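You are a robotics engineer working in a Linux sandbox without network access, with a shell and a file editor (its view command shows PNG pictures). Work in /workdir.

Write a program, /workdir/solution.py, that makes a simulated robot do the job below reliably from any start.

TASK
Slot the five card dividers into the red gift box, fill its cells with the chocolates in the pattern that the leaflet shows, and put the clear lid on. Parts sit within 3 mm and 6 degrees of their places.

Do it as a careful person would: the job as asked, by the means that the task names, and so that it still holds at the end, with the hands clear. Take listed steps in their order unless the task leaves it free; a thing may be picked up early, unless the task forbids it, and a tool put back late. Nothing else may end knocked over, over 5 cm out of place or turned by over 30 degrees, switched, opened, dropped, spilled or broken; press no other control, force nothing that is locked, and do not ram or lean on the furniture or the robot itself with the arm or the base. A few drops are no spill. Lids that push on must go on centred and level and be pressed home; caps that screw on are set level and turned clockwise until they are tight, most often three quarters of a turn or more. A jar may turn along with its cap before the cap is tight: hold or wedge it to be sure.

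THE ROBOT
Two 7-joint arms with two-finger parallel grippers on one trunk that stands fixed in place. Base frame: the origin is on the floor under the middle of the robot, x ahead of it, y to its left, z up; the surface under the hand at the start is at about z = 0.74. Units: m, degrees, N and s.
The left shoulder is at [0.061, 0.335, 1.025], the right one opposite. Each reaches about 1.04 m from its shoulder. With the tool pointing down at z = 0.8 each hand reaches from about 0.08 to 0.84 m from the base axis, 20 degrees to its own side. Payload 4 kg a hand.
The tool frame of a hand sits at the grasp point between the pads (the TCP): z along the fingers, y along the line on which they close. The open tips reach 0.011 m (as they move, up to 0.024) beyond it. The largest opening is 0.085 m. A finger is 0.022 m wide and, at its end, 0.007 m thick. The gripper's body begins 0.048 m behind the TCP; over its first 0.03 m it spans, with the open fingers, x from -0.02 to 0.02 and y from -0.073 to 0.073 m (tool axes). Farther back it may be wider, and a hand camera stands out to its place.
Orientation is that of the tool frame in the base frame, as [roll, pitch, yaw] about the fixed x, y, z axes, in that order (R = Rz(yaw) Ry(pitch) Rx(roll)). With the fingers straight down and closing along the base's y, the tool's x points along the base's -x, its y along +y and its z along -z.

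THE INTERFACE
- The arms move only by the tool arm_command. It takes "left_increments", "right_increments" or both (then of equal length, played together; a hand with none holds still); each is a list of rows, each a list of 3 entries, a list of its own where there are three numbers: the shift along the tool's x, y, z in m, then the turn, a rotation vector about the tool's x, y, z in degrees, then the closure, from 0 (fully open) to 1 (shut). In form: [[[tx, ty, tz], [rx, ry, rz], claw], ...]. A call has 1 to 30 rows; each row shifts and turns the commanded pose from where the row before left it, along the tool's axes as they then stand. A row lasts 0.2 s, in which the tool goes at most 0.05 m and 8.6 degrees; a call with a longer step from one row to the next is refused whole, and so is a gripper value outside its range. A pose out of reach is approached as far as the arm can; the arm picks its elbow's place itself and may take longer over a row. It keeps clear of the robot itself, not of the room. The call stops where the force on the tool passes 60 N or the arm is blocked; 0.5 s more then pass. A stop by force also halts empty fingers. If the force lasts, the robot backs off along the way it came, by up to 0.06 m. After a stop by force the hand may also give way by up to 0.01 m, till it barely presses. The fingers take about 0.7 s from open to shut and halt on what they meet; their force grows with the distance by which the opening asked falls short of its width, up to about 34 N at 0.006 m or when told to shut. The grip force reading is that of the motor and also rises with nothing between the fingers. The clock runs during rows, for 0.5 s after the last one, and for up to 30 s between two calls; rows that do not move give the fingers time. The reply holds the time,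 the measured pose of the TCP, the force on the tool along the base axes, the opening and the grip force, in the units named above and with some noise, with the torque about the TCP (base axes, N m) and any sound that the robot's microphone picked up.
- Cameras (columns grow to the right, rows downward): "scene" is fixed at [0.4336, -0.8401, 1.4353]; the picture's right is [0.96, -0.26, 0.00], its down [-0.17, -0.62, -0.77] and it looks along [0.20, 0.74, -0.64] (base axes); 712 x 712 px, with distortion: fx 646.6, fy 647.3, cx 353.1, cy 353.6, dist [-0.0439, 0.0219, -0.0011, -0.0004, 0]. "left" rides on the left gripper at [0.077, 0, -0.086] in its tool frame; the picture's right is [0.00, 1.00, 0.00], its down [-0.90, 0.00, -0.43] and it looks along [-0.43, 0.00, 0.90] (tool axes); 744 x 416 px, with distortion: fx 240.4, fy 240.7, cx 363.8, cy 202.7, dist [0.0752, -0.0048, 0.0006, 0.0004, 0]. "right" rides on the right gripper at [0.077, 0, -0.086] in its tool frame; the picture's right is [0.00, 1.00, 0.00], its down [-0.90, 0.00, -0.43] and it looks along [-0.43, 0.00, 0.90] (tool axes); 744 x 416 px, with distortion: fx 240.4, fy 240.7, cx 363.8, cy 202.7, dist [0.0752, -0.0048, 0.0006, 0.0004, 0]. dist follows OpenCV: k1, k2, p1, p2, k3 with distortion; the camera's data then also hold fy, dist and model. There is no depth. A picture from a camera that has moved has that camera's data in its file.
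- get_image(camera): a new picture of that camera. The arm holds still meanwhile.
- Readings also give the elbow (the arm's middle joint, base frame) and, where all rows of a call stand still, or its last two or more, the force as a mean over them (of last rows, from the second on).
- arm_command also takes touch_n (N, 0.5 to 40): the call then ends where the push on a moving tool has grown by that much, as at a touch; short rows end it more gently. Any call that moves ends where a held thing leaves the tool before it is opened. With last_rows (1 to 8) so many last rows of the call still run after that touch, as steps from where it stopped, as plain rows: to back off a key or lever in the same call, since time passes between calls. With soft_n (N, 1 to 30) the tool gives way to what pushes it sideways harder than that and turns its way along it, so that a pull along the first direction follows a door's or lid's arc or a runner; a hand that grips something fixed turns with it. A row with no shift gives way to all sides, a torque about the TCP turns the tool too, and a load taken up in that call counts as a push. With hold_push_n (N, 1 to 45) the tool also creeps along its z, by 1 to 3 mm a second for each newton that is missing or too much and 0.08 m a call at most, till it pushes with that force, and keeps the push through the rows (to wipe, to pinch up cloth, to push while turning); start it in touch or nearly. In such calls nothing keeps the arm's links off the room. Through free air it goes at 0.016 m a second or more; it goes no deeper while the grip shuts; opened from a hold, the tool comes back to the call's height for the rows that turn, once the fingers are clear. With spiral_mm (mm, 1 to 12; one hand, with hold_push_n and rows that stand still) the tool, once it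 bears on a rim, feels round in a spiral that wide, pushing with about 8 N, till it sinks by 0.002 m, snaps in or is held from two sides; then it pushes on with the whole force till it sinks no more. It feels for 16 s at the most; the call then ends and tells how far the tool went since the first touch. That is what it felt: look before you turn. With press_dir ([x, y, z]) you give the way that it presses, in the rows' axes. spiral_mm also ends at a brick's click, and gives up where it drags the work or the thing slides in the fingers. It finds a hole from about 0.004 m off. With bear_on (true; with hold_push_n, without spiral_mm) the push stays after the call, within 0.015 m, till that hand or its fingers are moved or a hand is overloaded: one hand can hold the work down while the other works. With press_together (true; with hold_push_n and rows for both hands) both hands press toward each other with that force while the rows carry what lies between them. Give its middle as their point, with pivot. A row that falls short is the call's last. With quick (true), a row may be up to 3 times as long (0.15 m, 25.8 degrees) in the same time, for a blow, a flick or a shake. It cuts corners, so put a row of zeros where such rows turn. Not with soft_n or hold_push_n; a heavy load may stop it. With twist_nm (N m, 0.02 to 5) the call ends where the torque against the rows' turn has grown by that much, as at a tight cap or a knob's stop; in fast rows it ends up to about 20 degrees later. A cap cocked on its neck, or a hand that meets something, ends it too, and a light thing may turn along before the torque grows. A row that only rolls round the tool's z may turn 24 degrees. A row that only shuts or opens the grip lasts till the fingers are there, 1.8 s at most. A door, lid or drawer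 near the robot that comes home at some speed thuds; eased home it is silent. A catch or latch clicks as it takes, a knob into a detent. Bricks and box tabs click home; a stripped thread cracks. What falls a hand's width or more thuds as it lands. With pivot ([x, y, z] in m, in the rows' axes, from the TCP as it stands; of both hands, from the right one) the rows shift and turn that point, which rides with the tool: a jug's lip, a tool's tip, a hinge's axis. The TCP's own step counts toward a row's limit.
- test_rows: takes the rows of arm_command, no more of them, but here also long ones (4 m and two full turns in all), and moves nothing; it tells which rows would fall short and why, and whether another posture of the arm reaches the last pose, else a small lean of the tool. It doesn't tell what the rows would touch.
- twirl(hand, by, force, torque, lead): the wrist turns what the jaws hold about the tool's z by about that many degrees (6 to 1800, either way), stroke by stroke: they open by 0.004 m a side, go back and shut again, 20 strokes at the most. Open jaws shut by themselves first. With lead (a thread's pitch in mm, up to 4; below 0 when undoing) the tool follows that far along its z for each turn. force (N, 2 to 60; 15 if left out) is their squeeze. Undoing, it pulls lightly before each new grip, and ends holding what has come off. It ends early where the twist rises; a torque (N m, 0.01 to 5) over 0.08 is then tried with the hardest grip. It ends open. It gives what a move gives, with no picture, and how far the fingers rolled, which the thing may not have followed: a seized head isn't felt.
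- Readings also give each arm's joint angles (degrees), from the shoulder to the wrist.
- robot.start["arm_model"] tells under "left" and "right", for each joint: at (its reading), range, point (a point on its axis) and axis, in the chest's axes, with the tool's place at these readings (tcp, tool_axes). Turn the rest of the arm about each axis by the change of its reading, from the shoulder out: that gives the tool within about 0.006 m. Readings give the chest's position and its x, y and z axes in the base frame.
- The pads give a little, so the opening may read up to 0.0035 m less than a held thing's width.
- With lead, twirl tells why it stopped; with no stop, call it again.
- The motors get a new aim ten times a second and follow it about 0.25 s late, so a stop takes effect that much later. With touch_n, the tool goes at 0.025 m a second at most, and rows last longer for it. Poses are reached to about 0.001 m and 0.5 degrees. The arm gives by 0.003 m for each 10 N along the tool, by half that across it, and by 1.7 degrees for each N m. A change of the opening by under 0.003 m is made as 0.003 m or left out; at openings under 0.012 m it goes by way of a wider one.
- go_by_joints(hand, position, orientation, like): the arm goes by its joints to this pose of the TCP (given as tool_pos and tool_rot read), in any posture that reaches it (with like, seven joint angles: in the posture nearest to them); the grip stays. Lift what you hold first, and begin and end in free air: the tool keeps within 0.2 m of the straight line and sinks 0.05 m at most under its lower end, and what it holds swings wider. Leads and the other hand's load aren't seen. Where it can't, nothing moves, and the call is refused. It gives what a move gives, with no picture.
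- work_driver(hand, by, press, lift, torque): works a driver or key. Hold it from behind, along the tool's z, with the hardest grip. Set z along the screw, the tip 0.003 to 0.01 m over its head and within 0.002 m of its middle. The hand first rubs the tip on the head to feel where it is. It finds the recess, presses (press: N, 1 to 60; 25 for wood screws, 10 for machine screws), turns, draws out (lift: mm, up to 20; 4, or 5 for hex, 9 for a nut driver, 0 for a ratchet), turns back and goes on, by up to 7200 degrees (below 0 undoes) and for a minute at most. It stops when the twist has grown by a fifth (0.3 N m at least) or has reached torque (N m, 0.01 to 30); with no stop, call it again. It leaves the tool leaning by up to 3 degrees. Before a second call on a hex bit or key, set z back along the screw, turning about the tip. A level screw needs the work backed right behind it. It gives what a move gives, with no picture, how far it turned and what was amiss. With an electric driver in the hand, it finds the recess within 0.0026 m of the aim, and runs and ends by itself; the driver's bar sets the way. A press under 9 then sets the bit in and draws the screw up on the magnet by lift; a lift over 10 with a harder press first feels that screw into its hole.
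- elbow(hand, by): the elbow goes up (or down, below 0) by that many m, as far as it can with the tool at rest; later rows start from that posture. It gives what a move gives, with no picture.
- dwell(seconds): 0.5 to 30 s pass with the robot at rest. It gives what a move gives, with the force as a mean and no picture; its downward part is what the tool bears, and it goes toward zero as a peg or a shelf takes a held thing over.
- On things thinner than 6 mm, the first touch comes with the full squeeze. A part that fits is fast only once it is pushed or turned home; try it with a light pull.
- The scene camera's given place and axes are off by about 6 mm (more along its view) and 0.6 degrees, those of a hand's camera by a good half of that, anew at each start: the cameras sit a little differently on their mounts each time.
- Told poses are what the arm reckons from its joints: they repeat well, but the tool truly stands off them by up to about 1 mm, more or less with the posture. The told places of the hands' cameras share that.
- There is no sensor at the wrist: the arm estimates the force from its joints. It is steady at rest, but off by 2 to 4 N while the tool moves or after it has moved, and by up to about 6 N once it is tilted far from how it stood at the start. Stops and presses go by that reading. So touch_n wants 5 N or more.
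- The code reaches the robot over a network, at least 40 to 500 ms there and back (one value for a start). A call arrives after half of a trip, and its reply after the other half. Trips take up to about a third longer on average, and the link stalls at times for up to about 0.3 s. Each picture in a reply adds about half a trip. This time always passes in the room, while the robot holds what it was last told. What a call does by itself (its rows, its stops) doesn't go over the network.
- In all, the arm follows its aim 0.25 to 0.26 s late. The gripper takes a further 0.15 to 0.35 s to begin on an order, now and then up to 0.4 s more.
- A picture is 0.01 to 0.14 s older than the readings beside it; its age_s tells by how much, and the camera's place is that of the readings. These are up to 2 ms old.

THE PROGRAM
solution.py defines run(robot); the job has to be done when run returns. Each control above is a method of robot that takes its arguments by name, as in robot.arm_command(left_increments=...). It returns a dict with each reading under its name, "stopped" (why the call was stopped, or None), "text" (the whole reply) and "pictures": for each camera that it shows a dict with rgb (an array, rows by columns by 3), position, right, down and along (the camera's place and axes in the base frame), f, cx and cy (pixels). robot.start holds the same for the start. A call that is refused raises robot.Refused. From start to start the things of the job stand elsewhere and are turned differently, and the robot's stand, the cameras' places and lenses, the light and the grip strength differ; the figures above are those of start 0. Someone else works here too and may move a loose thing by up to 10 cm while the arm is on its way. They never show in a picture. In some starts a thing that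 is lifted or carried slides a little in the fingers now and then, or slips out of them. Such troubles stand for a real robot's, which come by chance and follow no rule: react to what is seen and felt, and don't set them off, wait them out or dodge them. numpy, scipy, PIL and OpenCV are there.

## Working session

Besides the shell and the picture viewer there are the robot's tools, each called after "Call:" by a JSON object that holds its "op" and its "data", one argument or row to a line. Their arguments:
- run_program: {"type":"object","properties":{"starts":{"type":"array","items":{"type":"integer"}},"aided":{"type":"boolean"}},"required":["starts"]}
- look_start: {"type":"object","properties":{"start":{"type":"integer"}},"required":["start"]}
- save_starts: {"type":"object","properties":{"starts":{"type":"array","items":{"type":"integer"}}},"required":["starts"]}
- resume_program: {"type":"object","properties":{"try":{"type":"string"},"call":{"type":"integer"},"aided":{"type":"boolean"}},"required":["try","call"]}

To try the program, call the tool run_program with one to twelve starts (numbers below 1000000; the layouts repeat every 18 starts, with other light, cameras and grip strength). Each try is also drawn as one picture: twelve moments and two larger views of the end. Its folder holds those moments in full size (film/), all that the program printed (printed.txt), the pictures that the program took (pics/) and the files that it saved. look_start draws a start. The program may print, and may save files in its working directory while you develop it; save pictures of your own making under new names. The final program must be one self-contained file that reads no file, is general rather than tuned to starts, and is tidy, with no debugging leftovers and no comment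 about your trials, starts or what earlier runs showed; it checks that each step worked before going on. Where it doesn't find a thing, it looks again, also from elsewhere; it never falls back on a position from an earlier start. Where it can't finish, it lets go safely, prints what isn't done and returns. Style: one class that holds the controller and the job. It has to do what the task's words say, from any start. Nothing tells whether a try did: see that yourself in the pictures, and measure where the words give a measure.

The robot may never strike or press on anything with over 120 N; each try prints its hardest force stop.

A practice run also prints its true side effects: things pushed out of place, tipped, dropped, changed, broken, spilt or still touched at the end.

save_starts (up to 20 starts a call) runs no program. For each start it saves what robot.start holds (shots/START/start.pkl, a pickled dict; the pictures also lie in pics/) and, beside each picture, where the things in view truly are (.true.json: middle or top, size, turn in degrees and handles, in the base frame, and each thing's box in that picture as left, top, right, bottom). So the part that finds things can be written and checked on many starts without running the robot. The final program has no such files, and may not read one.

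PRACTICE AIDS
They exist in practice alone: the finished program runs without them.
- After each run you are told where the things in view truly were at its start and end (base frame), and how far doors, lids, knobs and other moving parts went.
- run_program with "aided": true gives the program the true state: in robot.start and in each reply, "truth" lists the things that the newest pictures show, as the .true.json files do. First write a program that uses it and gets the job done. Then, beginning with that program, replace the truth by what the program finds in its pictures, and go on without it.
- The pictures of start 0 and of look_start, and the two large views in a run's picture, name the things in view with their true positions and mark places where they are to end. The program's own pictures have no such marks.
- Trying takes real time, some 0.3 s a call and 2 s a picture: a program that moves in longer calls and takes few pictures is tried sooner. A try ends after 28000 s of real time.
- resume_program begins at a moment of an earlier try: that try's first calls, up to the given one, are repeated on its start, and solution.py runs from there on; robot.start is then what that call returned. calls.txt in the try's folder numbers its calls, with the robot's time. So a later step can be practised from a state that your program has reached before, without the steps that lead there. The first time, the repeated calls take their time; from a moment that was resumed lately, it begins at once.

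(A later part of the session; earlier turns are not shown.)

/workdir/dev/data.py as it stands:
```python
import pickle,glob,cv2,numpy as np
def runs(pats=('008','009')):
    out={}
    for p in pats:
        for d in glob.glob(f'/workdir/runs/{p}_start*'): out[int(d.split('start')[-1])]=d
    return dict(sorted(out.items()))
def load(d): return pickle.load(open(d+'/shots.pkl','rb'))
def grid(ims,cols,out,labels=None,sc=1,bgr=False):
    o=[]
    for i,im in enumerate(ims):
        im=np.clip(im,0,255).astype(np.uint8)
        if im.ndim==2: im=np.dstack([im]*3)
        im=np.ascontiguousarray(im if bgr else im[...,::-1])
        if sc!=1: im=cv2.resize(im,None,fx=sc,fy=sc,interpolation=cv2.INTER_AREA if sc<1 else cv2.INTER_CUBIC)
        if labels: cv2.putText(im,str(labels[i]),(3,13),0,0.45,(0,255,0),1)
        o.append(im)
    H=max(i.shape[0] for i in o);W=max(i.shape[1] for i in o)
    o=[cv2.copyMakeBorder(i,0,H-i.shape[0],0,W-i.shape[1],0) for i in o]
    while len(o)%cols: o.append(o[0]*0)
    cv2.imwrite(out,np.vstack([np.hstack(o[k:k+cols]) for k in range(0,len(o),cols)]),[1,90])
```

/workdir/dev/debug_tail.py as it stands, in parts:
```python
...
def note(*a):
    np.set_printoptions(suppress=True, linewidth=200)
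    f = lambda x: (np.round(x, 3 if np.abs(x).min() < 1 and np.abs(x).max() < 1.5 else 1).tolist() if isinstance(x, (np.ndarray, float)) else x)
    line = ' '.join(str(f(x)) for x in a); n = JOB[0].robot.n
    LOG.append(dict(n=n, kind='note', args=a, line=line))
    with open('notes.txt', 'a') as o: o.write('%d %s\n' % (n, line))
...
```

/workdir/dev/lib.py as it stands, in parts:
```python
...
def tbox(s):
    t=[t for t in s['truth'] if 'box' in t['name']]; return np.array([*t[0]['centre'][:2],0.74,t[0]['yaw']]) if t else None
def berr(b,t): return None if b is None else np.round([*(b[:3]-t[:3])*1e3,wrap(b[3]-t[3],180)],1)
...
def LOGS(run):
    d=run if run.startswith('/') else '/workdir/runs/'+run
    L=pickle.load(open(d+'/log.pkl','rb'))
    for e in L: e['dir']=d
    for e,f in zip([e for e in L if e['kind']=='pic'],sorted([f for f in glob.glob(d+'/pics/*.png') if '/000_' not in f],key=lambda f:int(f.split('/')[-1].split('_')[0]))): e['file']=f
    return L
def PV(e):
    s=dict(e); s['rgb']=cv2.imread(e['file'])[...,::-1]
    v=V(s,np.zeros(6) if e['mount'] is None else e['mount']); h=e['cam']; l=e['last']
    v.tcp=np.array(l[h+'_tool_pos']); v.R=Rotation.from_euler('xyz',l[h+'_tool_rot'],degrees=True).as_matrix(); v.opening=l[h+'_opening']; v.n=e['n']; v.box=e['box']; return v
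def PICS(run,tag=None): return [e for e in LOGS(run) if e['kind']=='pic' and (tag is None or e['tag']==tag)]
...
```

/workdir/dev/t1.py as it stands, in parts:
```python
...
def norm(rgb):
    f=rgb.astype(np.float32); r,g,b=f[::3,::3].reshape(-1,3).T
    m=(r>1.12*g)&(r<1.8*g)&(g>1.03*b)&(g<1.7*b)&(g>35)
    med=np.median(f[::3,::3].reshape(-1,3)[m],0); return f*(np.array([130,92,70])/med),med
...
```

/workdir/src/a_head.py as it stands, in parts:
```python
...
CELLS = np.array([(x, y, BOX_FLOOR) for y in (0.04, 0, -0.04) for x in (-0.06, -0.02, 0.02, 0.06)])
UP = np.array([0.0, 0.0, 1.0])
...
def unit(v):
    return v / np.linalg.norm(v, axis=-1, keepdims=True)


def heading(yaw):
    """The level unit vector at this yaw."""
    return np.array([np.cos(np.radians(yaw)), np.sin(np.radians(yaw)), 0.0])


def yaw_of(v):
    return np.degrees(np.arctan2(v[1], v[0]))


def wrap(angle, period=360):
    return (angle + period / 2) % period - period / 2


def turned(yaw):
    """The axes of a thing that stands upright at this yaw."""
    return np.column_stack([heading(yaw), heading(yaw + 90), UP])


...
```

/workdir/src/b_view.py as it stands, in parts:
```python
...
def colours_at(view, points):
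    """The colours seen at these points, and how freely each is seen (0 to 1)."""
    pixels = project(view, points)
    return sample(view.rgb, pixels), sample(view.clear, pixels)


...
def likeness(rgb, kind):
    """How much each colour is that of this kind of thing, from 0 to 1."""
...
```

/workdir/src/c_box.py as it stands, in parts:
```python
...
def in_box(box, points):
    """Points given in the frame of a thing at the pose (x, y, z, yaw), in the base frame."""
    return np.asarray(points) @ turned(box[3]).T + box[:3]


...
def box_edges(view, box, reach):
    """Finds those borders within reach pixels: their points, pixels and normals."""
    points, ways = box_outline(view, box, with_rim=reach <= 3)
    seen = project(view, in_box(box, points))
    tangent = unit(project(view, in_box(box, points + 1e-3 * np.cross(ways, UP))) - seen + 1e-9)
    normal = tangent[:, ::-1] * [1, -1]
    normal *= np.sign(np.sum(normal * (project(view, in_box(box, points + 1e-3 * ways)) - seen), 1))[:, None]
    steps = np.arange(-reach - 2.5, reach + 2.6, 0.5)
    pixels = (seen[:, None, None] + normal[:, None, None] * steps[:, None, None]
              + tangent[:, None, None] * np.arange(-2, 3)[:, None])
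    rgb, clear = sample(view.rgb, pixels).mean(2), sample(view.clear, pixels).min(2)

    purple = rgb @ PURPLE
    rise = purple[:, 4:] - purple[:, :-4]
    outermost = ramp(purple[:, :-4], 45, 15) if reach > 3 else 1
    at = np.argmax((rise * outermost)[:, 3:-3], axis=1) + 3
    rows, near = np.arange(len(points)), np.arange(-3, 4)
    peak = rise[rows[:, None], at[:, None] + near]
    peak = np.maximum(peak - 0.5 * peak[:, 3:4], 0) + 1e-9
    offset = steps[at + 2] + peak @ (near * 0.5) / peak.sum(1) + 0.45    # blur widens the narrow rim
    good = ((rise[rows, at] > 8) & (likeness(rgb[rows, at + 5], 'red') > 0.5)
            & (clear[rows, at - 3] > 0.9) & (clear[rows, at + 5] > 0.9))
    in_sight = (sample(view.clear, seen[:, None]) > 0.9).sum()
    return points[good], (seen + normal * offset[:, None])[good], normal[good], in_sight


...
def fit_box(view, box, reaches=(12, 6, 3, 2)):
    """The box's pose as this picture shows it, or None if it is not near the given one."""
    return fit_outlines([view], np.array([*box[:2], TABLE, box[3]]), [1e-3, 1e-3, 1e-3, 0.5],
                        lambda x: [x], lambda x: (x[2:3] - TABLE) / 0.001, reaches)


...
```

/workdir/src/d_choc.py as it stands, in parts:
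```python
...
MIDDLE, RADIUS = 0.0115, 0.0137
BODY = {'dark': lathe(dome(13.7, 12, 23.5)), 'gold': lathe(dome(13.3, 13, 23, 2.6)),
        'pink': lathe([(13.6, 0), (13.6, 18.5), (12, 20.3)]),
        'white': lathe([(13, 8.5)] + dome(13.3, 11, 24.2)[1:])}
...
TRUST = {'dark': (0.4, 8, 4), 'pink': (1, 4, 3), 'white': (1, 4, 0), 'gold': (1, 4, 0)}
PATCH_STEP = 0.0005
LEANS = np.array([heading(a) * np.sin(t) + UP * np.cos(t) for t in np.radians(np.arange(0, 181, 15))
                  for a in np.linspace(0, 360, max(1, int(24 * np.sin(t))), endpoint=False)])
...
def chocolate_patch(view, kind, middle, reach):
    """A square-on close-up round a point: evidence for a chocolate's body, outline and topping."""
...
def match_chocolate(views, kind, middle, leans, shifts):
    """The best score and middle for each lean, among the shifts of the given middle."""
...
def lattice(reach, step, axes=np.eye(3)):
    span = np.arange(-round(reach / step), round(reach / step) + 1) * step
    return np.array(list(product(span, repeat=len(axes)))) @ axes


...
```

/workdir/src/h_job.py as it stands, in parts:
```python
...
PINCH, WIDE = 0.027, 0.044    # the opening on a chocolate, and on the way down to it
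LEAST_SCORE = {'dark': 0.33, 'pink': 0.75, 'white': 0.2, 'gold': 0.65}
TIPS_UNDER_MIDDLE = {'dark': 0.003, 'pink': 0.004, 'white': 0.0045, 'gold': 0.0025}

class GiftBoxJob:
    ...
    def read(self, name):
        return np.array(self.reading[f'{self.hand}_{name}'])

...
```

View /workdir/v/a.jpg

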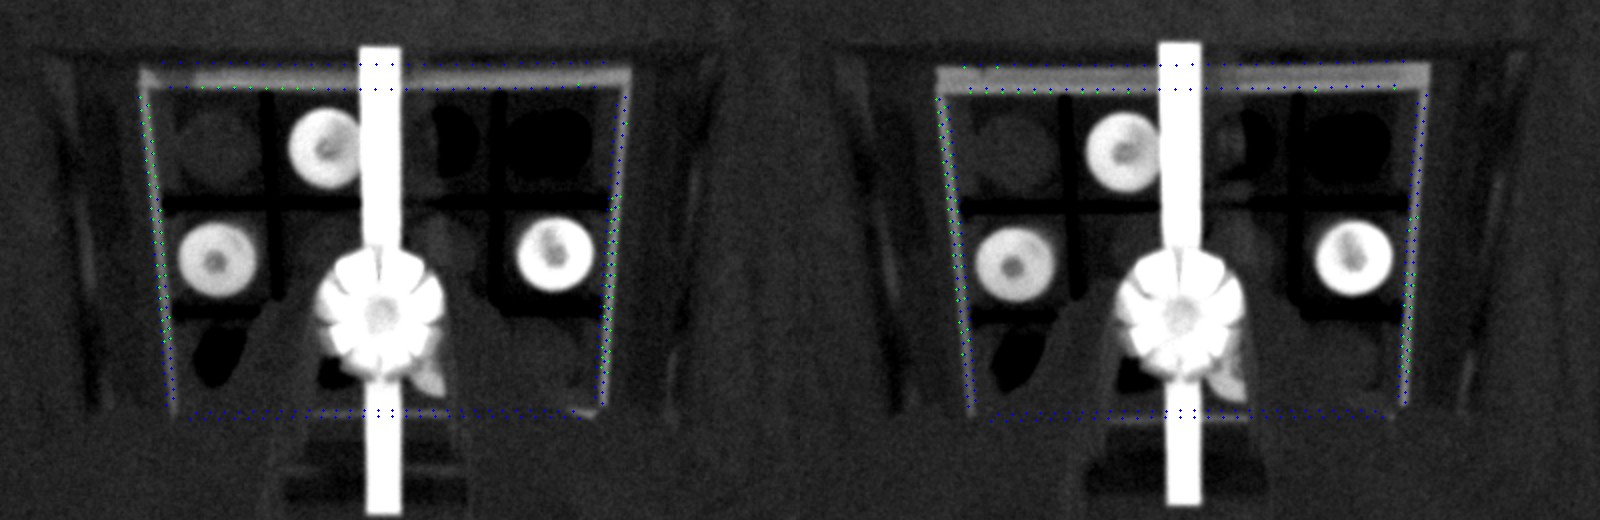

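```bash
cd /workdir && python - <<'EOF'
s=open('src/c_box.py').read()
s=s.replace("(likeness(rgb[rows, at + 5], 'red') > 0.5)","(purple[rows, at + 5] > 10)")
open('src/c_box.py','w').write(s)
EOF
cd dev && cat > t17.py <<'EOF'
from lib import *
E=[]
for run in sys.argv[1:]:
    for e in PICS(run):
        if e['tag'] in('line_up','fit_bar','drop_in','fill_cell','work'):
            v=PV(e); b=fit_box(v,v.box); t=tbox(e)
            if b is None: print(run,e['n'],e['tag'],'None')
            elif t is not None: E.append(berr(b,t))
            if b is not None and t is None: print(e['n'],berr(b,v.box))
    print(run,len(E),np.mean(E,0).round(2),np.std(E,0).round(2),np.abs(E).max(0)); E=[]
EOF
python t17.py 012_start3 012_start7; cat > t18.py <<'EOF'
from lib import *
KN={'dark':'dark','raspberry':'pink','white':'white','gold':'gold'}
def near(v,p):
    T=[t for t in v.truth if t['name'].split()[0] in KN]; t=min(T,key=lambda t:np.linalg.norm(t['centre']-p)) if T else None
    return t if t and np.linalg.norm(t['centre']-p)<0.02 else None
for run in sys.argv[1:]:
    L=LOGS(run)
    for e in L:
        if e['kind']=='note' and e['args'][0]=='gripped': held=e['args'][2]/1e3
        if e['kind']=='pic' and e['tag']=='drop_in': d=PV(e)
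        if e['kind']=='pic' and e['tag']=='fill_cell': f=PV(e)
        if e['kind']=='note' and e['args'][0]=='release': tilt=e['args'][4]
        if e['kind']=='note' and e['args'][0]=='cell':
            kind,i=e['args'][1:3]; p=d.tcp+d.R@held; t=near(d,p); b=tbox(dict(truth=f.truth)); b[3]=f.box[3]+wrap(b[3]-f.box[3],180)
            c=in_box(b,CELLS[i]+UP*MIDDLE); u=near(f,c); H=np.array([heading(yaw_of(d.R[:,1])-90),d.R[:,1]])
            sc,m=match_chocolate([d],kind,p,[UP],lattice(0.005,0.00025,H))
            print('%-5s %3d'%(kind,tilt),'in hand true',t and ((t['centre']-p)@np.vstack([H,UP]).T*1e3).round(1),t and t['tilt'],'seen',((m[0]-p)@H.T*1e3).round(1),sc.round(2),'| final true',u and ((u['centre']-c)@H.T*1e3).round(1),u and u['tilt'],'seen',(turned(b[3])@e['args'][4]@H.T).round(1))
EOF
python t18.py 012_start3 012_start7
```

```text
012_start3 35 [-0.04 -1.17  0.21  0.42] [0.31 0.96 0.3  0.18] [0.6 2.5 0.9 0.8]
012_start7 39 [-0.01 -0.72  0.19  0.11] [0.52 0.47 0.29 0.22] [1.2 1.5 1.  0.5]
dark    0 in hand true [-1.  -0.2 -1.5] 1 seen [-0.  -1.5] [0.52] | final true [ 0.5 -0.5] 0 seen [-0.5 -0.9]
dark    0 in hand true [-1.9  0.8 -0.7] 1 seen [ 0.5 -1. ] [0.51] | final true [0.2 0.2] 0 seen [0.5 0.5]
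dark    0 in hand true [-0.2 -0.9 -1.2] 0 seen [-0.5 -1.5] [0.56] | final true [ 0.2 -0.2] 0 seen [-0.5 -0.9]
dark  -15 in hand true [-0.  -1.  -1.2] 1 seen [0.5 1.5] [0.47] | final true [ 1.  -1.9] 0 seen [ 1.1 -2.5]
pink    0 in hand true [-1.1 -0.8 -4.6] 0 seen [-1.   0.5] [0.58] | final true [0.2 0.7] 0 seen [-0.2 -0.5]
pink    0 in hand true [-0.5 -0.8 -4.2] 0 seen [0. 1.] [0.61] | final true [0.7 0.8] 0 seen [0.9 0.5]
pink  -10 in hand true [-1.6 -1.3 -3.2] 1 seen [-0.   0.5] [0.47] | final true [0.  1.4] 0 seen [-0.5  1.6]
pink    0 in hand true [-0.  -0.1 -4.1] 0 seen [-0.8 -0.5] [0.69] | final true [ 1.2 -0.7] 0 seen [ 0.5 -0.5]
white -20 in hand true [-1.8 -0.9 -3.8] 0 seen [-5. -5.] [0.08] | final true [4.3 2.4] 0 seen [4.1 0.9]
white  -5 in hand true [ 0.4 -1.1 -2.6] 0 seen [ 3.5 -5. ] [-0.38] | final true [2.8 0.5] 0 seen [ 3.5 -0.3]
gold   -5 in hand true None None seen [0.5 2.5] [0.53] | final true None None seen [ 1.1 -0.3]
gold    0 in hand true None None seen [ 0.5 -5. ] [0.57] | final true None None seen [1.4 0. ]
dark    0 in hand true [-1.2  0.1 -0.3] 0 seen [-3.8 -2.5] [0.46] | final true [-1.5  0.6] 0 seen [-0.6  0.4]
dark   -5 in hand true [-0.6  0.1 -0.7] 0 seen [5.  0.5] [0.5] | final true [ 0.4 -0.9] 0 seen [ 1.  -1.2]
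dark   -5 in hand true [ 0.5  0.2 -0.8] 0 seen [1. 2.] [0.53] | final true [1.  0.7] 0 seen [0.9 0.9]
dark    0 in hand true [ 0.6  0.2 -1.3] 0 seen [0.  1.5] [0.54] | final true [0.  0.7] 0 seen [-0.9  0.9]
pink    0 in hand true [ 0.3 -0.2 -2.6] 0 seen [0.8 1.5] [0.63] | final true [-0.5 -1.2] 0 seen [-0.4  0.3]
pink    0 in hand true [-0.3 -0.4 -2.5] 0 seen [0.7 1.5] [0.67] | final true [-0.5 -0.2] 0 seen [-0.2  1. ]
pink    0 in hand true [ 1.9  0.2 -6.1] 0 seen [-1.3  2. ] [0.56] | final true [1.6 1.9] 0 seen [1.  1.1]
pink    0 in hand true [ 0.2 -0.3 -3. ] 0 seen [0.5 1. ] [0.66] | final true [1.3 0.7] 0 seen [0. 0.]
white   0 in hand true [ 0.5  0.  -2.7] 0 seen [2.5 5. ] [-0.44] | final true [1.2 1.6] 0 seen [0.5 0.8]
white   0 in hand true [ 0.3 -0.5 -3.1] 0 seen [1.2 5. ] [-0.27] | final true [1.8 1.2] 0 seen [1.  0.6]
gold    0 in hand true None None seen [0.  2.5] [0.62] | final true [0.7 1.1] 0 seen [-0.2  1. ]
gold    0 in hand true None None seen [-0.  3.] [0.7] | final true None None seen [0.  1.5]
```

```bash
cd /workdir/dev && cat > t19.py <<'EOF'
from lib import *
P='dark pink white gold pink dark dark pink gold white pink dark'.split()
ims=[];lab=[];SC={}
g=np.dstack(np.meshgrid(*[np.arange(-44,45)*PATCH_STEP]*2))
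for run in sys.argv[1:]:
    done=set()
    for e in LOGS(run):
        if e['kind']=='note' and e['args'][0]=='release': done.add(e['args'][2])
        if e['kind']=='pic' and e['tag'] in('fill_cell','work'):
            v=PV(e); b=fit_box(v,v.box)
            for i in range(12):
                c=in_box(b,CELLS[i]+UP*MIDDLE)
                if unit(v.eye-c)[2]<0.93 or colours_at(v,(c+lattice(0.016,0.016))[:,None])[1].min()<0.9: continue
                has=P[i] if i in done else 'empty'
                for k in BODY: SC.setdefault((has,k),[]).append(match_chocolate([v],k,c,[UP],lattice(0.006,0.0005,np.eye(3)[:2]))[0][0])
                if has=='white' or has=='empty' and len(SC[has,k])%6==0:
                    ev,axes,_=chocolate_patch(v,'white',c,0.002); rgb=colours_at(v,c+g@axes[:,:2].T)[0]
                    ims.append(np.vstack([rgb,np.dstack([ev[...,0]*100+110]*3),np.dstack([ev[...,1]*50+100]*3)]))
for has in list(BODY)+['empty']: print('%-6s'%has,' '.join('%s %5.2f..%5.2f'%(k,min(SC[has,k]),max(SC[has,k])) for k in BODY))
grid(ims[:18],18,'/workdir/v/a.jpg',None,1)
EOF
python t19.py 012_start3 012_start7; python -c "
from lib import *
print({t['name']:t['size'] for e in PICS('012_start7') for t in e['truth']})"
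```

```text
dark   dark  0.46.. 0.67 gold -0.98..-0.81 pink -1.19..-1.02 white -0.81..-0.04
gold   dark -0.27.. 0.14 gold  0.80.. 0.95 pink -1.08..-1.04 white -0.79..-0.63
pink   dark -0.55.. 0.29 gold -1.01..-0.86 pink  1.03.. 1.35 white -0.87..-0.41
white  dark -0.44..-0.18 gold -1.01..-0.89 pink -1.16..-1.05 white  0.55.. 0.89
empty  dark -0.58.. 0.21 gold -1.08..-0.93 pink -1.23..-1.10 white  0.27.. 0.93
{'red gift box': [0.181, 0.141, 0.022], 'long card divider': [0.158, 0.002, 0.016], 'short card divider': [0.118, 0.002, 0.016], 'dark chocolate': [0.028, 0.028, 0.024], 'raspberry chocolate': [0.028, 0.028, 0.022], 'white truffle': [0.028, 0.028, 0.024], 'gold praline': [0.028, 0.028, 0.024]}
```

View /workdir/v/a.jpg

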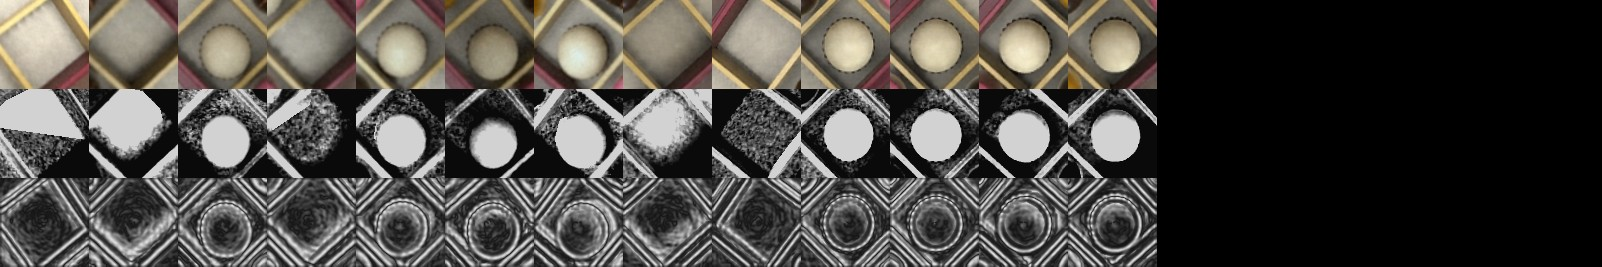

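```bash
cd /workdir && cat >> src/d_choc.py <<'EOF'


def find_truffle(view, middle):
    """A white truffle on the cream floor, by its dark rim: its middle and how distinct the rim is."""
    shifts = lattice(0.008, 0.0005, np.eye(3)[:2])
    rings = np.array([[heading(a) * r for a in range(0, 360, 10)] for r in (0.0115, 0.0133, 0.0141)])
    light = np.log(colours_at(view, middle + shifts[:, None, None] + rings)[0].sum(-1) + 10)
    fall = np.clip(light[:, 0] - light[:, 1:].min(1), -0.1, 0.35)
    weights = np.exp(60 * fall.mean(1))
    return middle + weights @ shifts / weights.sum(), np.percentile(fall[weights.argmax()], 30)


def cell_content(view, cell):
    """The chocolate that a picture from above shows in a cell, or None."""
    middle, found = cell + UP * MIDDLE, []
    for kind in ('dark', 'pink', 'gold'):
        (score,), (place,) = match_chocolate([view], kind, middle, [UP], lattice(0.009, 0.00025, np.eye(3)[:2]))
        found.append((score - LEAST_SCORE[kind] * 0.8, kind, place, score))
    margin, kind, place, score = max(found, key=lambda f: f[0])
    if margin < 0:
        place, rim = find_truffle(view, middle)
        note('rim', rim)
        return SimpleNamespace(kind='white', middle=place, upright=True) if rim > 0.12 else None
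    leaning = match_chocolate([view], kind, place, LEANS[LEANS[:, 2] < 0.8], lattice(0.003, 0.0005, np.eye(3)[:2]))[0]
    note('content', kind, score, leaning.max() - score)
    return SimpleNamespace(kind=kind, middle=place, upright=leaning.max() < score + 0.05)
EOF
python - <<'EOF'
s=open('/workdir/src/d_choc.py').read()
s=s.replace("PATCH_STEP = 0.0005\n","LEAST_SCORE = {'dark': 0.35, 'pink': 0.75, 'white': 0.2, 'gold': 0.65}\nPATCH_STEP = 0.0005\n")
open('/workdir/src/d_choc.py','w').write(s)
s=open('/workdir/src/h_job.py').read()
s=s.replace("LEAST_SCORE = {'dark': 0.33, 'pink': 0.75, 'white': 0.2, 'gold': 0.65}\n","")
open('/workdir/src/h_job.py','w').write(s)
s=open('/workdir/dev/lib.py').read()
s+="\nNOTES=[]\ndef note(*a): NOTES.append(a)\n"
open('/workdir/dev/lib.py','w').write(s)
EOF
cd dev && cat > t19.py <<'EOF'
from lib import *
P='dark pink white gold pink dark dark pink gold white pink dark'.split()
SC={};ER={}
for run in sys.argv[1:]:
    done=set()
    for e in LOGS(run):
        if e['kind']=='note' and e['args'][0]=='release': done.add(e['args'][2])
        if e['kind']=='pic' and e['tag'] in('fill_cell','work','inspect'):
            v=PV(e); b=fit_box(v,v.box); tb=tbox(e)
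            for i in range(12):
                c=in_box(b,CELLS[i])
                if unit(v.eye-c)[2]<0.93 or colours_at(v,(c+lattice(0.016,0.016))[:,None])[1].min()<0.9: continue
                has=P[i] if i in done else 'empty'; r=cell_content(v,c)
                SC.setdefault((has,r and r.kind,r and bool(r.upright)),[]).append([x for x in NOTES[-1] if not isinstance(x,str)])
                T=[t for t in v.truth if r and t['size'][0]==0.028 and np.linalg.norm(t['centre']-r.middle)<0.012]
                if T and tb is not None: ER.setdefault(has,[]).append(((r.middle-b[:3])-(T[0]['centre']-tb[:3]))[:2]*1e3)
for k in SC: print(k,len(SC[k]),np.min(SC[k],0).round(2),np.max(SC[k],0).round(2))
for k in ER: print(k,np.mean(ER[k],0).round(1),np.std(ER[k],0).round(1))
EOF
python t19.py 012_start3 012_start7
```

```text
('dark', 'dark', True) 38 [ 0.46 -0.37] [0.67 0.04]
('empty', None, None) 33 [0.01] [0.06]
('pink', 'pink', True) 24 [ 1.03 -0.15] [1.36 0.04]
('white', 'white', True) 9 [0.32] [0.35]
('pink', 'pink', False) 1 [1.05 0.07] [1.05 0.07]
('gold', 'gold', True) 5 [ 0.8  -0.13] [0.96 0.04]
('dark', 'dark', False) 1 [0.49 0.06] [0.49 0.06]
dark [-0.3 -0.4] [1.2 1.4]
pink [-0.3  0.2] [0.9 1.2]
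white [-0.3 -0.2] [0.6 0.7]
gold [0.8 0.6] [0. 0.]
```

```bash
cd /workdir && wc -l src/*.py && cat src/a_head.py src/b_view.py src/c_box.py
```

```text
   66 src/a_head.py
  137 src/b_view.py
  109 src/c_box.py
  170 src/d_choc.py
   72 src/e_bars.py
   65 src/f_leaflet.py
   93 src/g_plan.py
  486 src/h_job.py
 1198 total
"""Fills a gift box: five card dividers, twelve chocolates as on the leaflet, and the lid."""
from itertools import chain, product
from types import SimpleNamespace

import cv2
import numpy as np
from scipy.ndimage import gaussian_filter1d
from scipy.optimize import least_squares
from scipy.spatial.transform import Rotation

# The robot. Lengths are in metres and angles in degrees throughout.
SHOULDER = {'left': np.array([0.061, 0.335, 1.025]), 'right': np.array([0.061, -0.335, 1.025])}
SIDE = {'left': 1, 'right': -1}
UPPER_ARM, FOREARM, HAND = 0.421, 0.314, 0.3095
FULL_OPENING = 0.0853
FINGER_WIDTH = 0.022

# The things. Heights count from the table.
TABLE = 0.74
SLAB, CLUTTER = 0.012, 0.038    # the marble slab, and the tallest thing that lies about
TABLE_RGB = np.array([127.0, 100.0, 83.0])
PURPLE = np.array([0.77, -2.0, 1.23])    # a blend of r, g, b that is zero on wood and on grey
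BOX_INSIDE = np.array([0.080, 0.060])
BOX_OUTSIDE = np.array([0.0827, 0.0627])
BOX_FLANGE = np.array([0.0905, 0.0705])
BOX_FLOOR, BOX_RIM = 0.004, 0.022
CELLS = np.array([(x, y, BOX_FLOOR) for y in (0.04, 0, -0.04) for x in (-0.06, -0.02, 0.02, 0.06)])
UP = np.array([0.0, 0.0, 1.0])


# ---------------------------------------------------------------- geometry

def unit(v):
    return v / np.linalg.norm(v, axis=-1, keepdims=True)


def heading(yaw):
    """The level unit vector at this yaw."""
    return np.array([np.cos(np.radians(yaw)), np.sin(np.radians(yaw)), 0.0])


def yaw_of(v):
    return np.degrees(np.arctan2(v[1], v[0]))


def wrap(angle, period=360):
    return (angle + period / 2) % period - period / 2


def turned(yaw):
    """The axes of a thing that stands upright at this yaw."""
    return np.column_stack([heading(yaw), heading(yaw + 90), UP])


def tool_axes(yaw, tilt=0.0):
    """Fingers down, the camera behind them looking toward yaw; tilt swings the tips that way."""
    c, s = np.cos(np.radians(tilt)), np.sin(np.radians(tilt))
    return turned(yaw) @ np.array([[-c, 0, s], [0, 1, 0], [-s, 0, -c]])


def tip_reach(opening):
    """How far the fingertips stand beyond the tool point."""
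    return np.interp(opening, [0.017, 0.029, 0.038, 0.051, 0.068, 0.085],
                     [0.0242, 0.0237, 0.0227, 0.0205, 0.0167, 0.0106])


# ---------------------------------------------------------------- pictures

def make_view(picture, tool_pos, tool_rot, opening, mount):
    """A picture, levelled on the table's colour, with its camera and the pixels the hand hides."""
    rgb = picture['rgb'].astype(np.float32)
    coarse = rgb[::3, ::3].reshape(-1, 3)
    r, g, b = coarse.T
    wood = (r > 1.12 * g) & (r < 1.6 * g) & (g > 1.03 * b) & (g < 1.6 * b) & (g > 35)
    if wood.sum() > 500:
        rgb *= (TABLE_RGB / np.median(coarse[wood], axis=0)).astype(np.float32)
    axes = np.column_stack([picture['right'], picture['down'], picture['along']])
    view = SimpleNamespace(
        rgb=rgb, told=(np.array(picture['position']), Rotation.from_matrix(axes).as_matrix()),
        focal=np.array([picture['f'], picture.get('fy', picture['f'])]),
        centre=np.array([picture['cx'], picture['cy']]),
        dist=np.array(picture.get('dist', np.zeros(5)), float))
    set_mount(view, mount)

    view.clear = np.ones(rgb.shape[:2], np.float32)
    tip, gap = tip_reach(opening), opening / 2
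    parts = [[(0.016, -0.022, 0.022, -0.053), (0.034, -0.036, 0.036, -0.069)]]
    for side in (-1, 1):
        pad = (0.011, side * gap, side * (gap + 0.008), tip)
        heel = (0.012, side * gap, side * (gap + 0.016), tip - 0.038)
        joint = (0.016, side * (gap + 0.002), side * (gap + 0.028), tip - 0.046)
        root = (0.020, side * 0.011, side * (gap / 4 + 0.055), -0.068)
        parts += [[pad, heel], [joint, root]]
    for part in parts:
        corners = [(sign * x, y, z) for x, *ys, z in part for y in ys for sign in (-1, 1)]
        pixels = project(view, np.array(corners) @ tool_rot.T + tool_pos)
        cv2.fillConvexPoly(view.clear, cv2.convexHull(np.int32(np.round(pixels))), 0)
    return view


def set_mount(view, mount):
    """Corrects the told camera pose by a shift and a rotation vector in the camera's axes."""
    position, axes = view.told
    view.eye = position + axes @ mount[:3]
    view.axes = axes @ Rotation.from_rotvec(mount[3:]).as_matrix()


def project(view, points):
    q = (points - view.eye) @ view.axes
    depth = np.maximum(q[..., 2], 1e-3)
    x, y = q[..., 0] / depth, q[..., 1] / depth
    r2 = np.minimum(x * x + y * y, 4.0)
    k1, k2, p1, p2, k3 = view.dist
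    bend = 1 + r2 * (k1 + r2 * (k2 + r2 * k3))
    bent = np.stack([x * bend + 2 * p1 * x * y + p2 * (r2 + 2 * x * x),
                     y * bend + 2 * p2 * x * y + p1 * (r2 + 2 * y * y)], axis=-1)
    return np.clip(bent * view.focal + view.centre, -2e4, 2e4)


def on_level(view, pixels, z):
    """Where the rays through these pixels meet the level plane at z."""
    (fx, fy), (cx, cy) = view.focal, view.centre
    matrix = np.array([[fx, 0, cx], [0, fy, cy], [0, 0, 1]])
    flat = cv2.undistortPoints(np.reshape(pixels, (-1, 1, 2)).astype(float), matrix, view.dist)[:, 0]
    rays = np.column_stack([flat, np.ones(len(flat))]) @ view.axes.T
    return view.eye + rays * ((z - view.eye[2]) / np.minimum(rays[:, 2:], -1e-3))


def sample(image, pixels):
    grid = pixels.reshape(len(pixels), -1, 2).astype(np.float32)
    values = cv2.remap(image, grid[..., 0], grid[..., 1], cv2.INTER_LINEAR)
    return values.reshape(pixels.shape[:-1] + image.shape[2:])


def colours_at(view, points):
    """The colours seen at these points, and how freely each is seen (0 to 1)."""
    pixels = project(view, points)
    return sample(view.rgb, pixels), sample(view.clear, pixels)


def ramp(x, none, full):
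    return np.clip((x - none) / (full - none), 0, 1)


def likeness(rgb, kind):
    """How much each colour is that of this kind of thing, from 0 to 1."""
    r, g, b = np.moveaxis(rgb + 3, -1, 0)
    warm, blue = np.log(r / g), np.log(b / g)
    purple = warm + 1.26 * blue    # zero on wood and on grey, below zero on yellow
    if kind == 'red':
        return ramp(purple, 0.16, 0.36) * ramp(r, 25, 40)
    if kind == 'pink':
        return ramp(purple, 0.22, 0.5) * ramp(r, 55, 85)
    if kind == 'berry':
        return ramp(warm, 0.8, 1.15)
    if kind == 'gold':
        return ramp(purple, -0.3, -0.8) * ramp(r, 30, 50)
    if kind == 'yellow':
        return ramp(rgb @ PURPLE, -8, -32)
    if kind == 'white':
        return ramp(purple, -0.04, -0.13) * ramp(warm, 0.2, 0.13) * ramp(g, 80, 130) * ramp(purple, -0.55, -0.35)
    if kind == 'dark':
        return ramp(g, 78, 50) * ramp(purple, 0.45, 0.3) * ramp(purple, -0.6, -0.3)
    if kind == 'pale':
        return ramp(warm, 0.2, 0.1) * ramp(g, 110, 150) * ramp(purple, -0.45, -0.3)
    if kind == 'marble':
        return ramp(abs(purple), 0.12, 0.06) * ramp(warm, 0.12, 0.06) * ramp(g, 60, 80)
    return ramp(abs(purple), 0.16, 0.09) * ramp(warm, 0.05, 0.12) * ramp(g, 38, 55) * ramp(g, 190, 160)


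PLAN_STEP = 0.002
PLAN = np.dstack(np.meshgrid(np.arange(0.2, 1.05, PLAN_STEP), np.arange(-0.62, 0.62, PLAN_STEP)))


def plan_of(views, kind, z):
    """The table from above: the likeness to a kind at height z, and where it was seen at all."""
    points = np.dstack([PLAN, np.full(PLAN.shape[:2], z)])
    total, weight = 0, 0
    for view in views:
        rgb, clear = colours_at(view, points)
        steep = clear * ramp(unit(view.eye - points)[..., 2], 0.42, 1.0) ** 2
        total, weight = total + steep * likeness(rgb, kind), weight + steep
    return np.float32(total / np.maximum(weight, 1e-6)), np.float32(weight > 1e-4)


def best_match(plan, stencil):
    """The place, yaw and score at which stencil(along, across) answers most on the plan."""
    span = np.arange(-55, 56) * PLAN_STEP
    grid = np.dstack(np.meshgrid(span, span))
    found = []
    for yaw in range(0, 180, 4):
        along, across = np.moveaxis(abs(grid @ turned(yaw)[:2, :2]), -1, 0)
        answer = cv2.filter2D(plan, -1, np.float32(stencil(along, across)), borderType=cv2.BORDER_CONSTANT)
        _, score, _, (col, row) = cv2.minMaxLoc(answer)
        found.append((score, *PLAN[row, col], yaw))
    score, *pose = max(found)
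    return np.array(pose), score


def share(mask):
    return mask / mask.sum()


# ---------------------------------------------------------------- the box

def in_box(box, points):
    """Points given in the frame of a thing at the pose (x, y, z, yaw), in the base frame."""
    return np.asarray(points) @ turned(box[3]).T + box[:3]


def beyond(pose, half_size, points):
    """How far points lie outside a level rectangle at this pose."""
    return np.max(abs((points[..., :2] - pose[:2]) @ turned(pose[3])[:2, :2]) - half_size, axis=-1)


def rough_box(views):
    def stencil(along, across):
        out = np.maximum(along - BOX_INSIDE[0], across - BOX_INSIDE[1])
        return (share(abs(out - 0.005) < 0.005) - share(abs(out + 0.016) < 0.004) / 2
                - share(abs(out - 0.024) < 0.004) / 2)
    (x, y, yaw), score = best_match(plan_of(views, 'red', TABLE + 0.008)[0], stencil)
    return np.array([x, y, TABLE, yaw]) if score > 0.33 else None


def box_outline(view, box, with_rim):
    """Points on the box's outline, and on the inside of its rim, with the way into the red."""
    eye = (view.eye - box[:3]) @ turned(box[3])
    points, ways = [], []
    for axis, sign in product((0, 1), (-1, 1)):
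        out = np.eye(3)[axis] * sign
        far, wall = eye @ out, BOX_OUTSIDE[axis]
        shadow = wall + (wall - far) * (BOX_RIM - BOX_FLOOR) / (eye[2] - BOX_RIM)
        if shadow > BOX_FLANGE[axis]:
            borders = [(BOX_OUTSIDE, BOX_RIM, -1)]
        else:
            borders = [(BOX_FLANGE, BOX_FLOOR, -1)]
        for size, height, way in borders + [(BOX_INSIDE, BOX_RIM, 1)] * with_rim:
            for along in np.linspace(-0.9, 0.9, 28) * size[1 - axis]:
                points.append(out * size[axis] + np.eye(3)[1 - axis] * along + UP * height)
                ways.append(out * way)
    return np.array(points), np.array(ways)


def box_edges(view, box, reach):
    """Finds those borders within reach pixels: their points, pixels and normals."""
    points, ways = box_outline(view, box, with_rim=reach <= 3)
    seen = project(view, in_box(box, points))
    tangent = unit(project(view, in_box(box, points + 1e-3 * np.cross(ways, UP))) - seen + 1e-9)
    normal = tangent[:, ::-1] * [1, -1]
    normal *= np.sign(np.sum(normal * (project(view, in_box(box, points + 1e-3 * ways)) - seen), 1))[:, None]
    steps = np.arange(-reach - 2.5, reach + 2.6, 0.5)
    pixels = (seen[:, None, None] + normal[:, None, None] * steps[:, None, None]
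              + tangent[:, None, None] * np.arange(-2, 3)[:, None])
    rgb, clear = sample(view.rgb, pixels).mean(2), sample(view.clear, pixels).min(2)

    purple = rgb @ PURPLE
    rise = purple[:, 4:] - purple[:, :-4]
    outermost = ramp(purple[:, :-4], 45, 15) if reach > 3 else 1
    at = np.argmax((rise * outermost)[:, 3:-3], axis=1) + 3
    rows, near = np.arange(len(points)), np.arange(-3, 4)
    peak = rise[rows[:, None], at[:, None] + near]
    peak = np.maximum(peak - 0.5 * peak[:, 3:4], 0) + 1e-9
    offset = steps[at + 2] + peak @ (near * 0.5) / peak.sum(1) + 0.45    # blur widens the narrow rim
    good = ((rise[rows, at] > 8) & (purple[rows, at + 5] > 10)
            & (clear[rows, at - 3] > 0.9) & (clear[rows, at + 5] > 0.9))
    in_sight = (sample(view.clear, seen[:, None]) > 0.9).sum()
    return points[good], (seen + normal * offset[:, None])[good], normal[good], in_sight


def fit_outlines(views, x, scale, poses, prior, reaches):
    """Fits x so that the boxes poses(x), one a view, lie on their edges. None if they will not."""
    def misses(x):
        return np.concatenate([np.sum((project(view, in_box(box, points)) - pixels) * normals, 1)
                               for view, box, (points, pixels, normals, _) in zip(views, poses(x), edges)])

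    def cost(x):
        miss = misses(x) / (reach / 5)
        return np.concatenate([0.4 * miss / (1 + miss ** 2) ** 0.27, prior(x)])

    for reach in reaches:
        edges = [box_edges(view, box, reach) for view, box in zip(views, poses(x))]
        if min(len(e[0]) for e in edges) < 20:
            return None
        x = least_squares(cost, x, x_scale=scale, max_nfev=15).x
    agreed = abs(misses(x)) < 1.0
    on_ends = np.concatenate([abs(e[0][:, 0]) > BOX_INSIDE[0] - 1e-6 for e in edges])
    enough = agreed.sum() > 0.4 * sum(e[3] for e in edges)
    return x if enough and min(agreed[on_ends].sum(), agreed[~on_ends].sum()) >= 8 else None


def fit_box(view, box, reaches=(12, 6, 3, 2)):
    """The box's pose as this picture shows it, or None if it is not near the given one."""
    return fit_outlines([view], np.array([*box[:2], TABLE, box[3]]), [1e-3, 1e-3, 1e-3, 0.5],
                        lambda x: [x], lambda x: (x[2:3] - TABLE) / 0.001, reaches)


def fit_mount(views, box):
    """The box's pose and the camera's mount, from pictures at different turns of the hand."""
    scale = np.array([1e-3, 1e-3, 1e-4, 0.5] + [4e-3] * 3 + [6e-3] * 3 + [6e-4] * 3 * len(views))
    start = np.concatenate([box, np.zeros(len(scale) - 4)])
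    start[2] = TABLE
    weight = np.where(np.isin(np.arange(len(scale)), (0, 1, 3)), 0, 1 / scale)

    def poses(x):
        for view in views:
            set_mount(view, x[4:10])
        return [x[:4] + [*play, 0] for play in x[10:].reshape(-1, 3)]

    x = fit_outlines(views, start, scale, poses, lambda x: (x - start) * weight, (20, 12, 6, 3, 2))
    return (None, None) if x is None else (x[:4], x[4:10])
```

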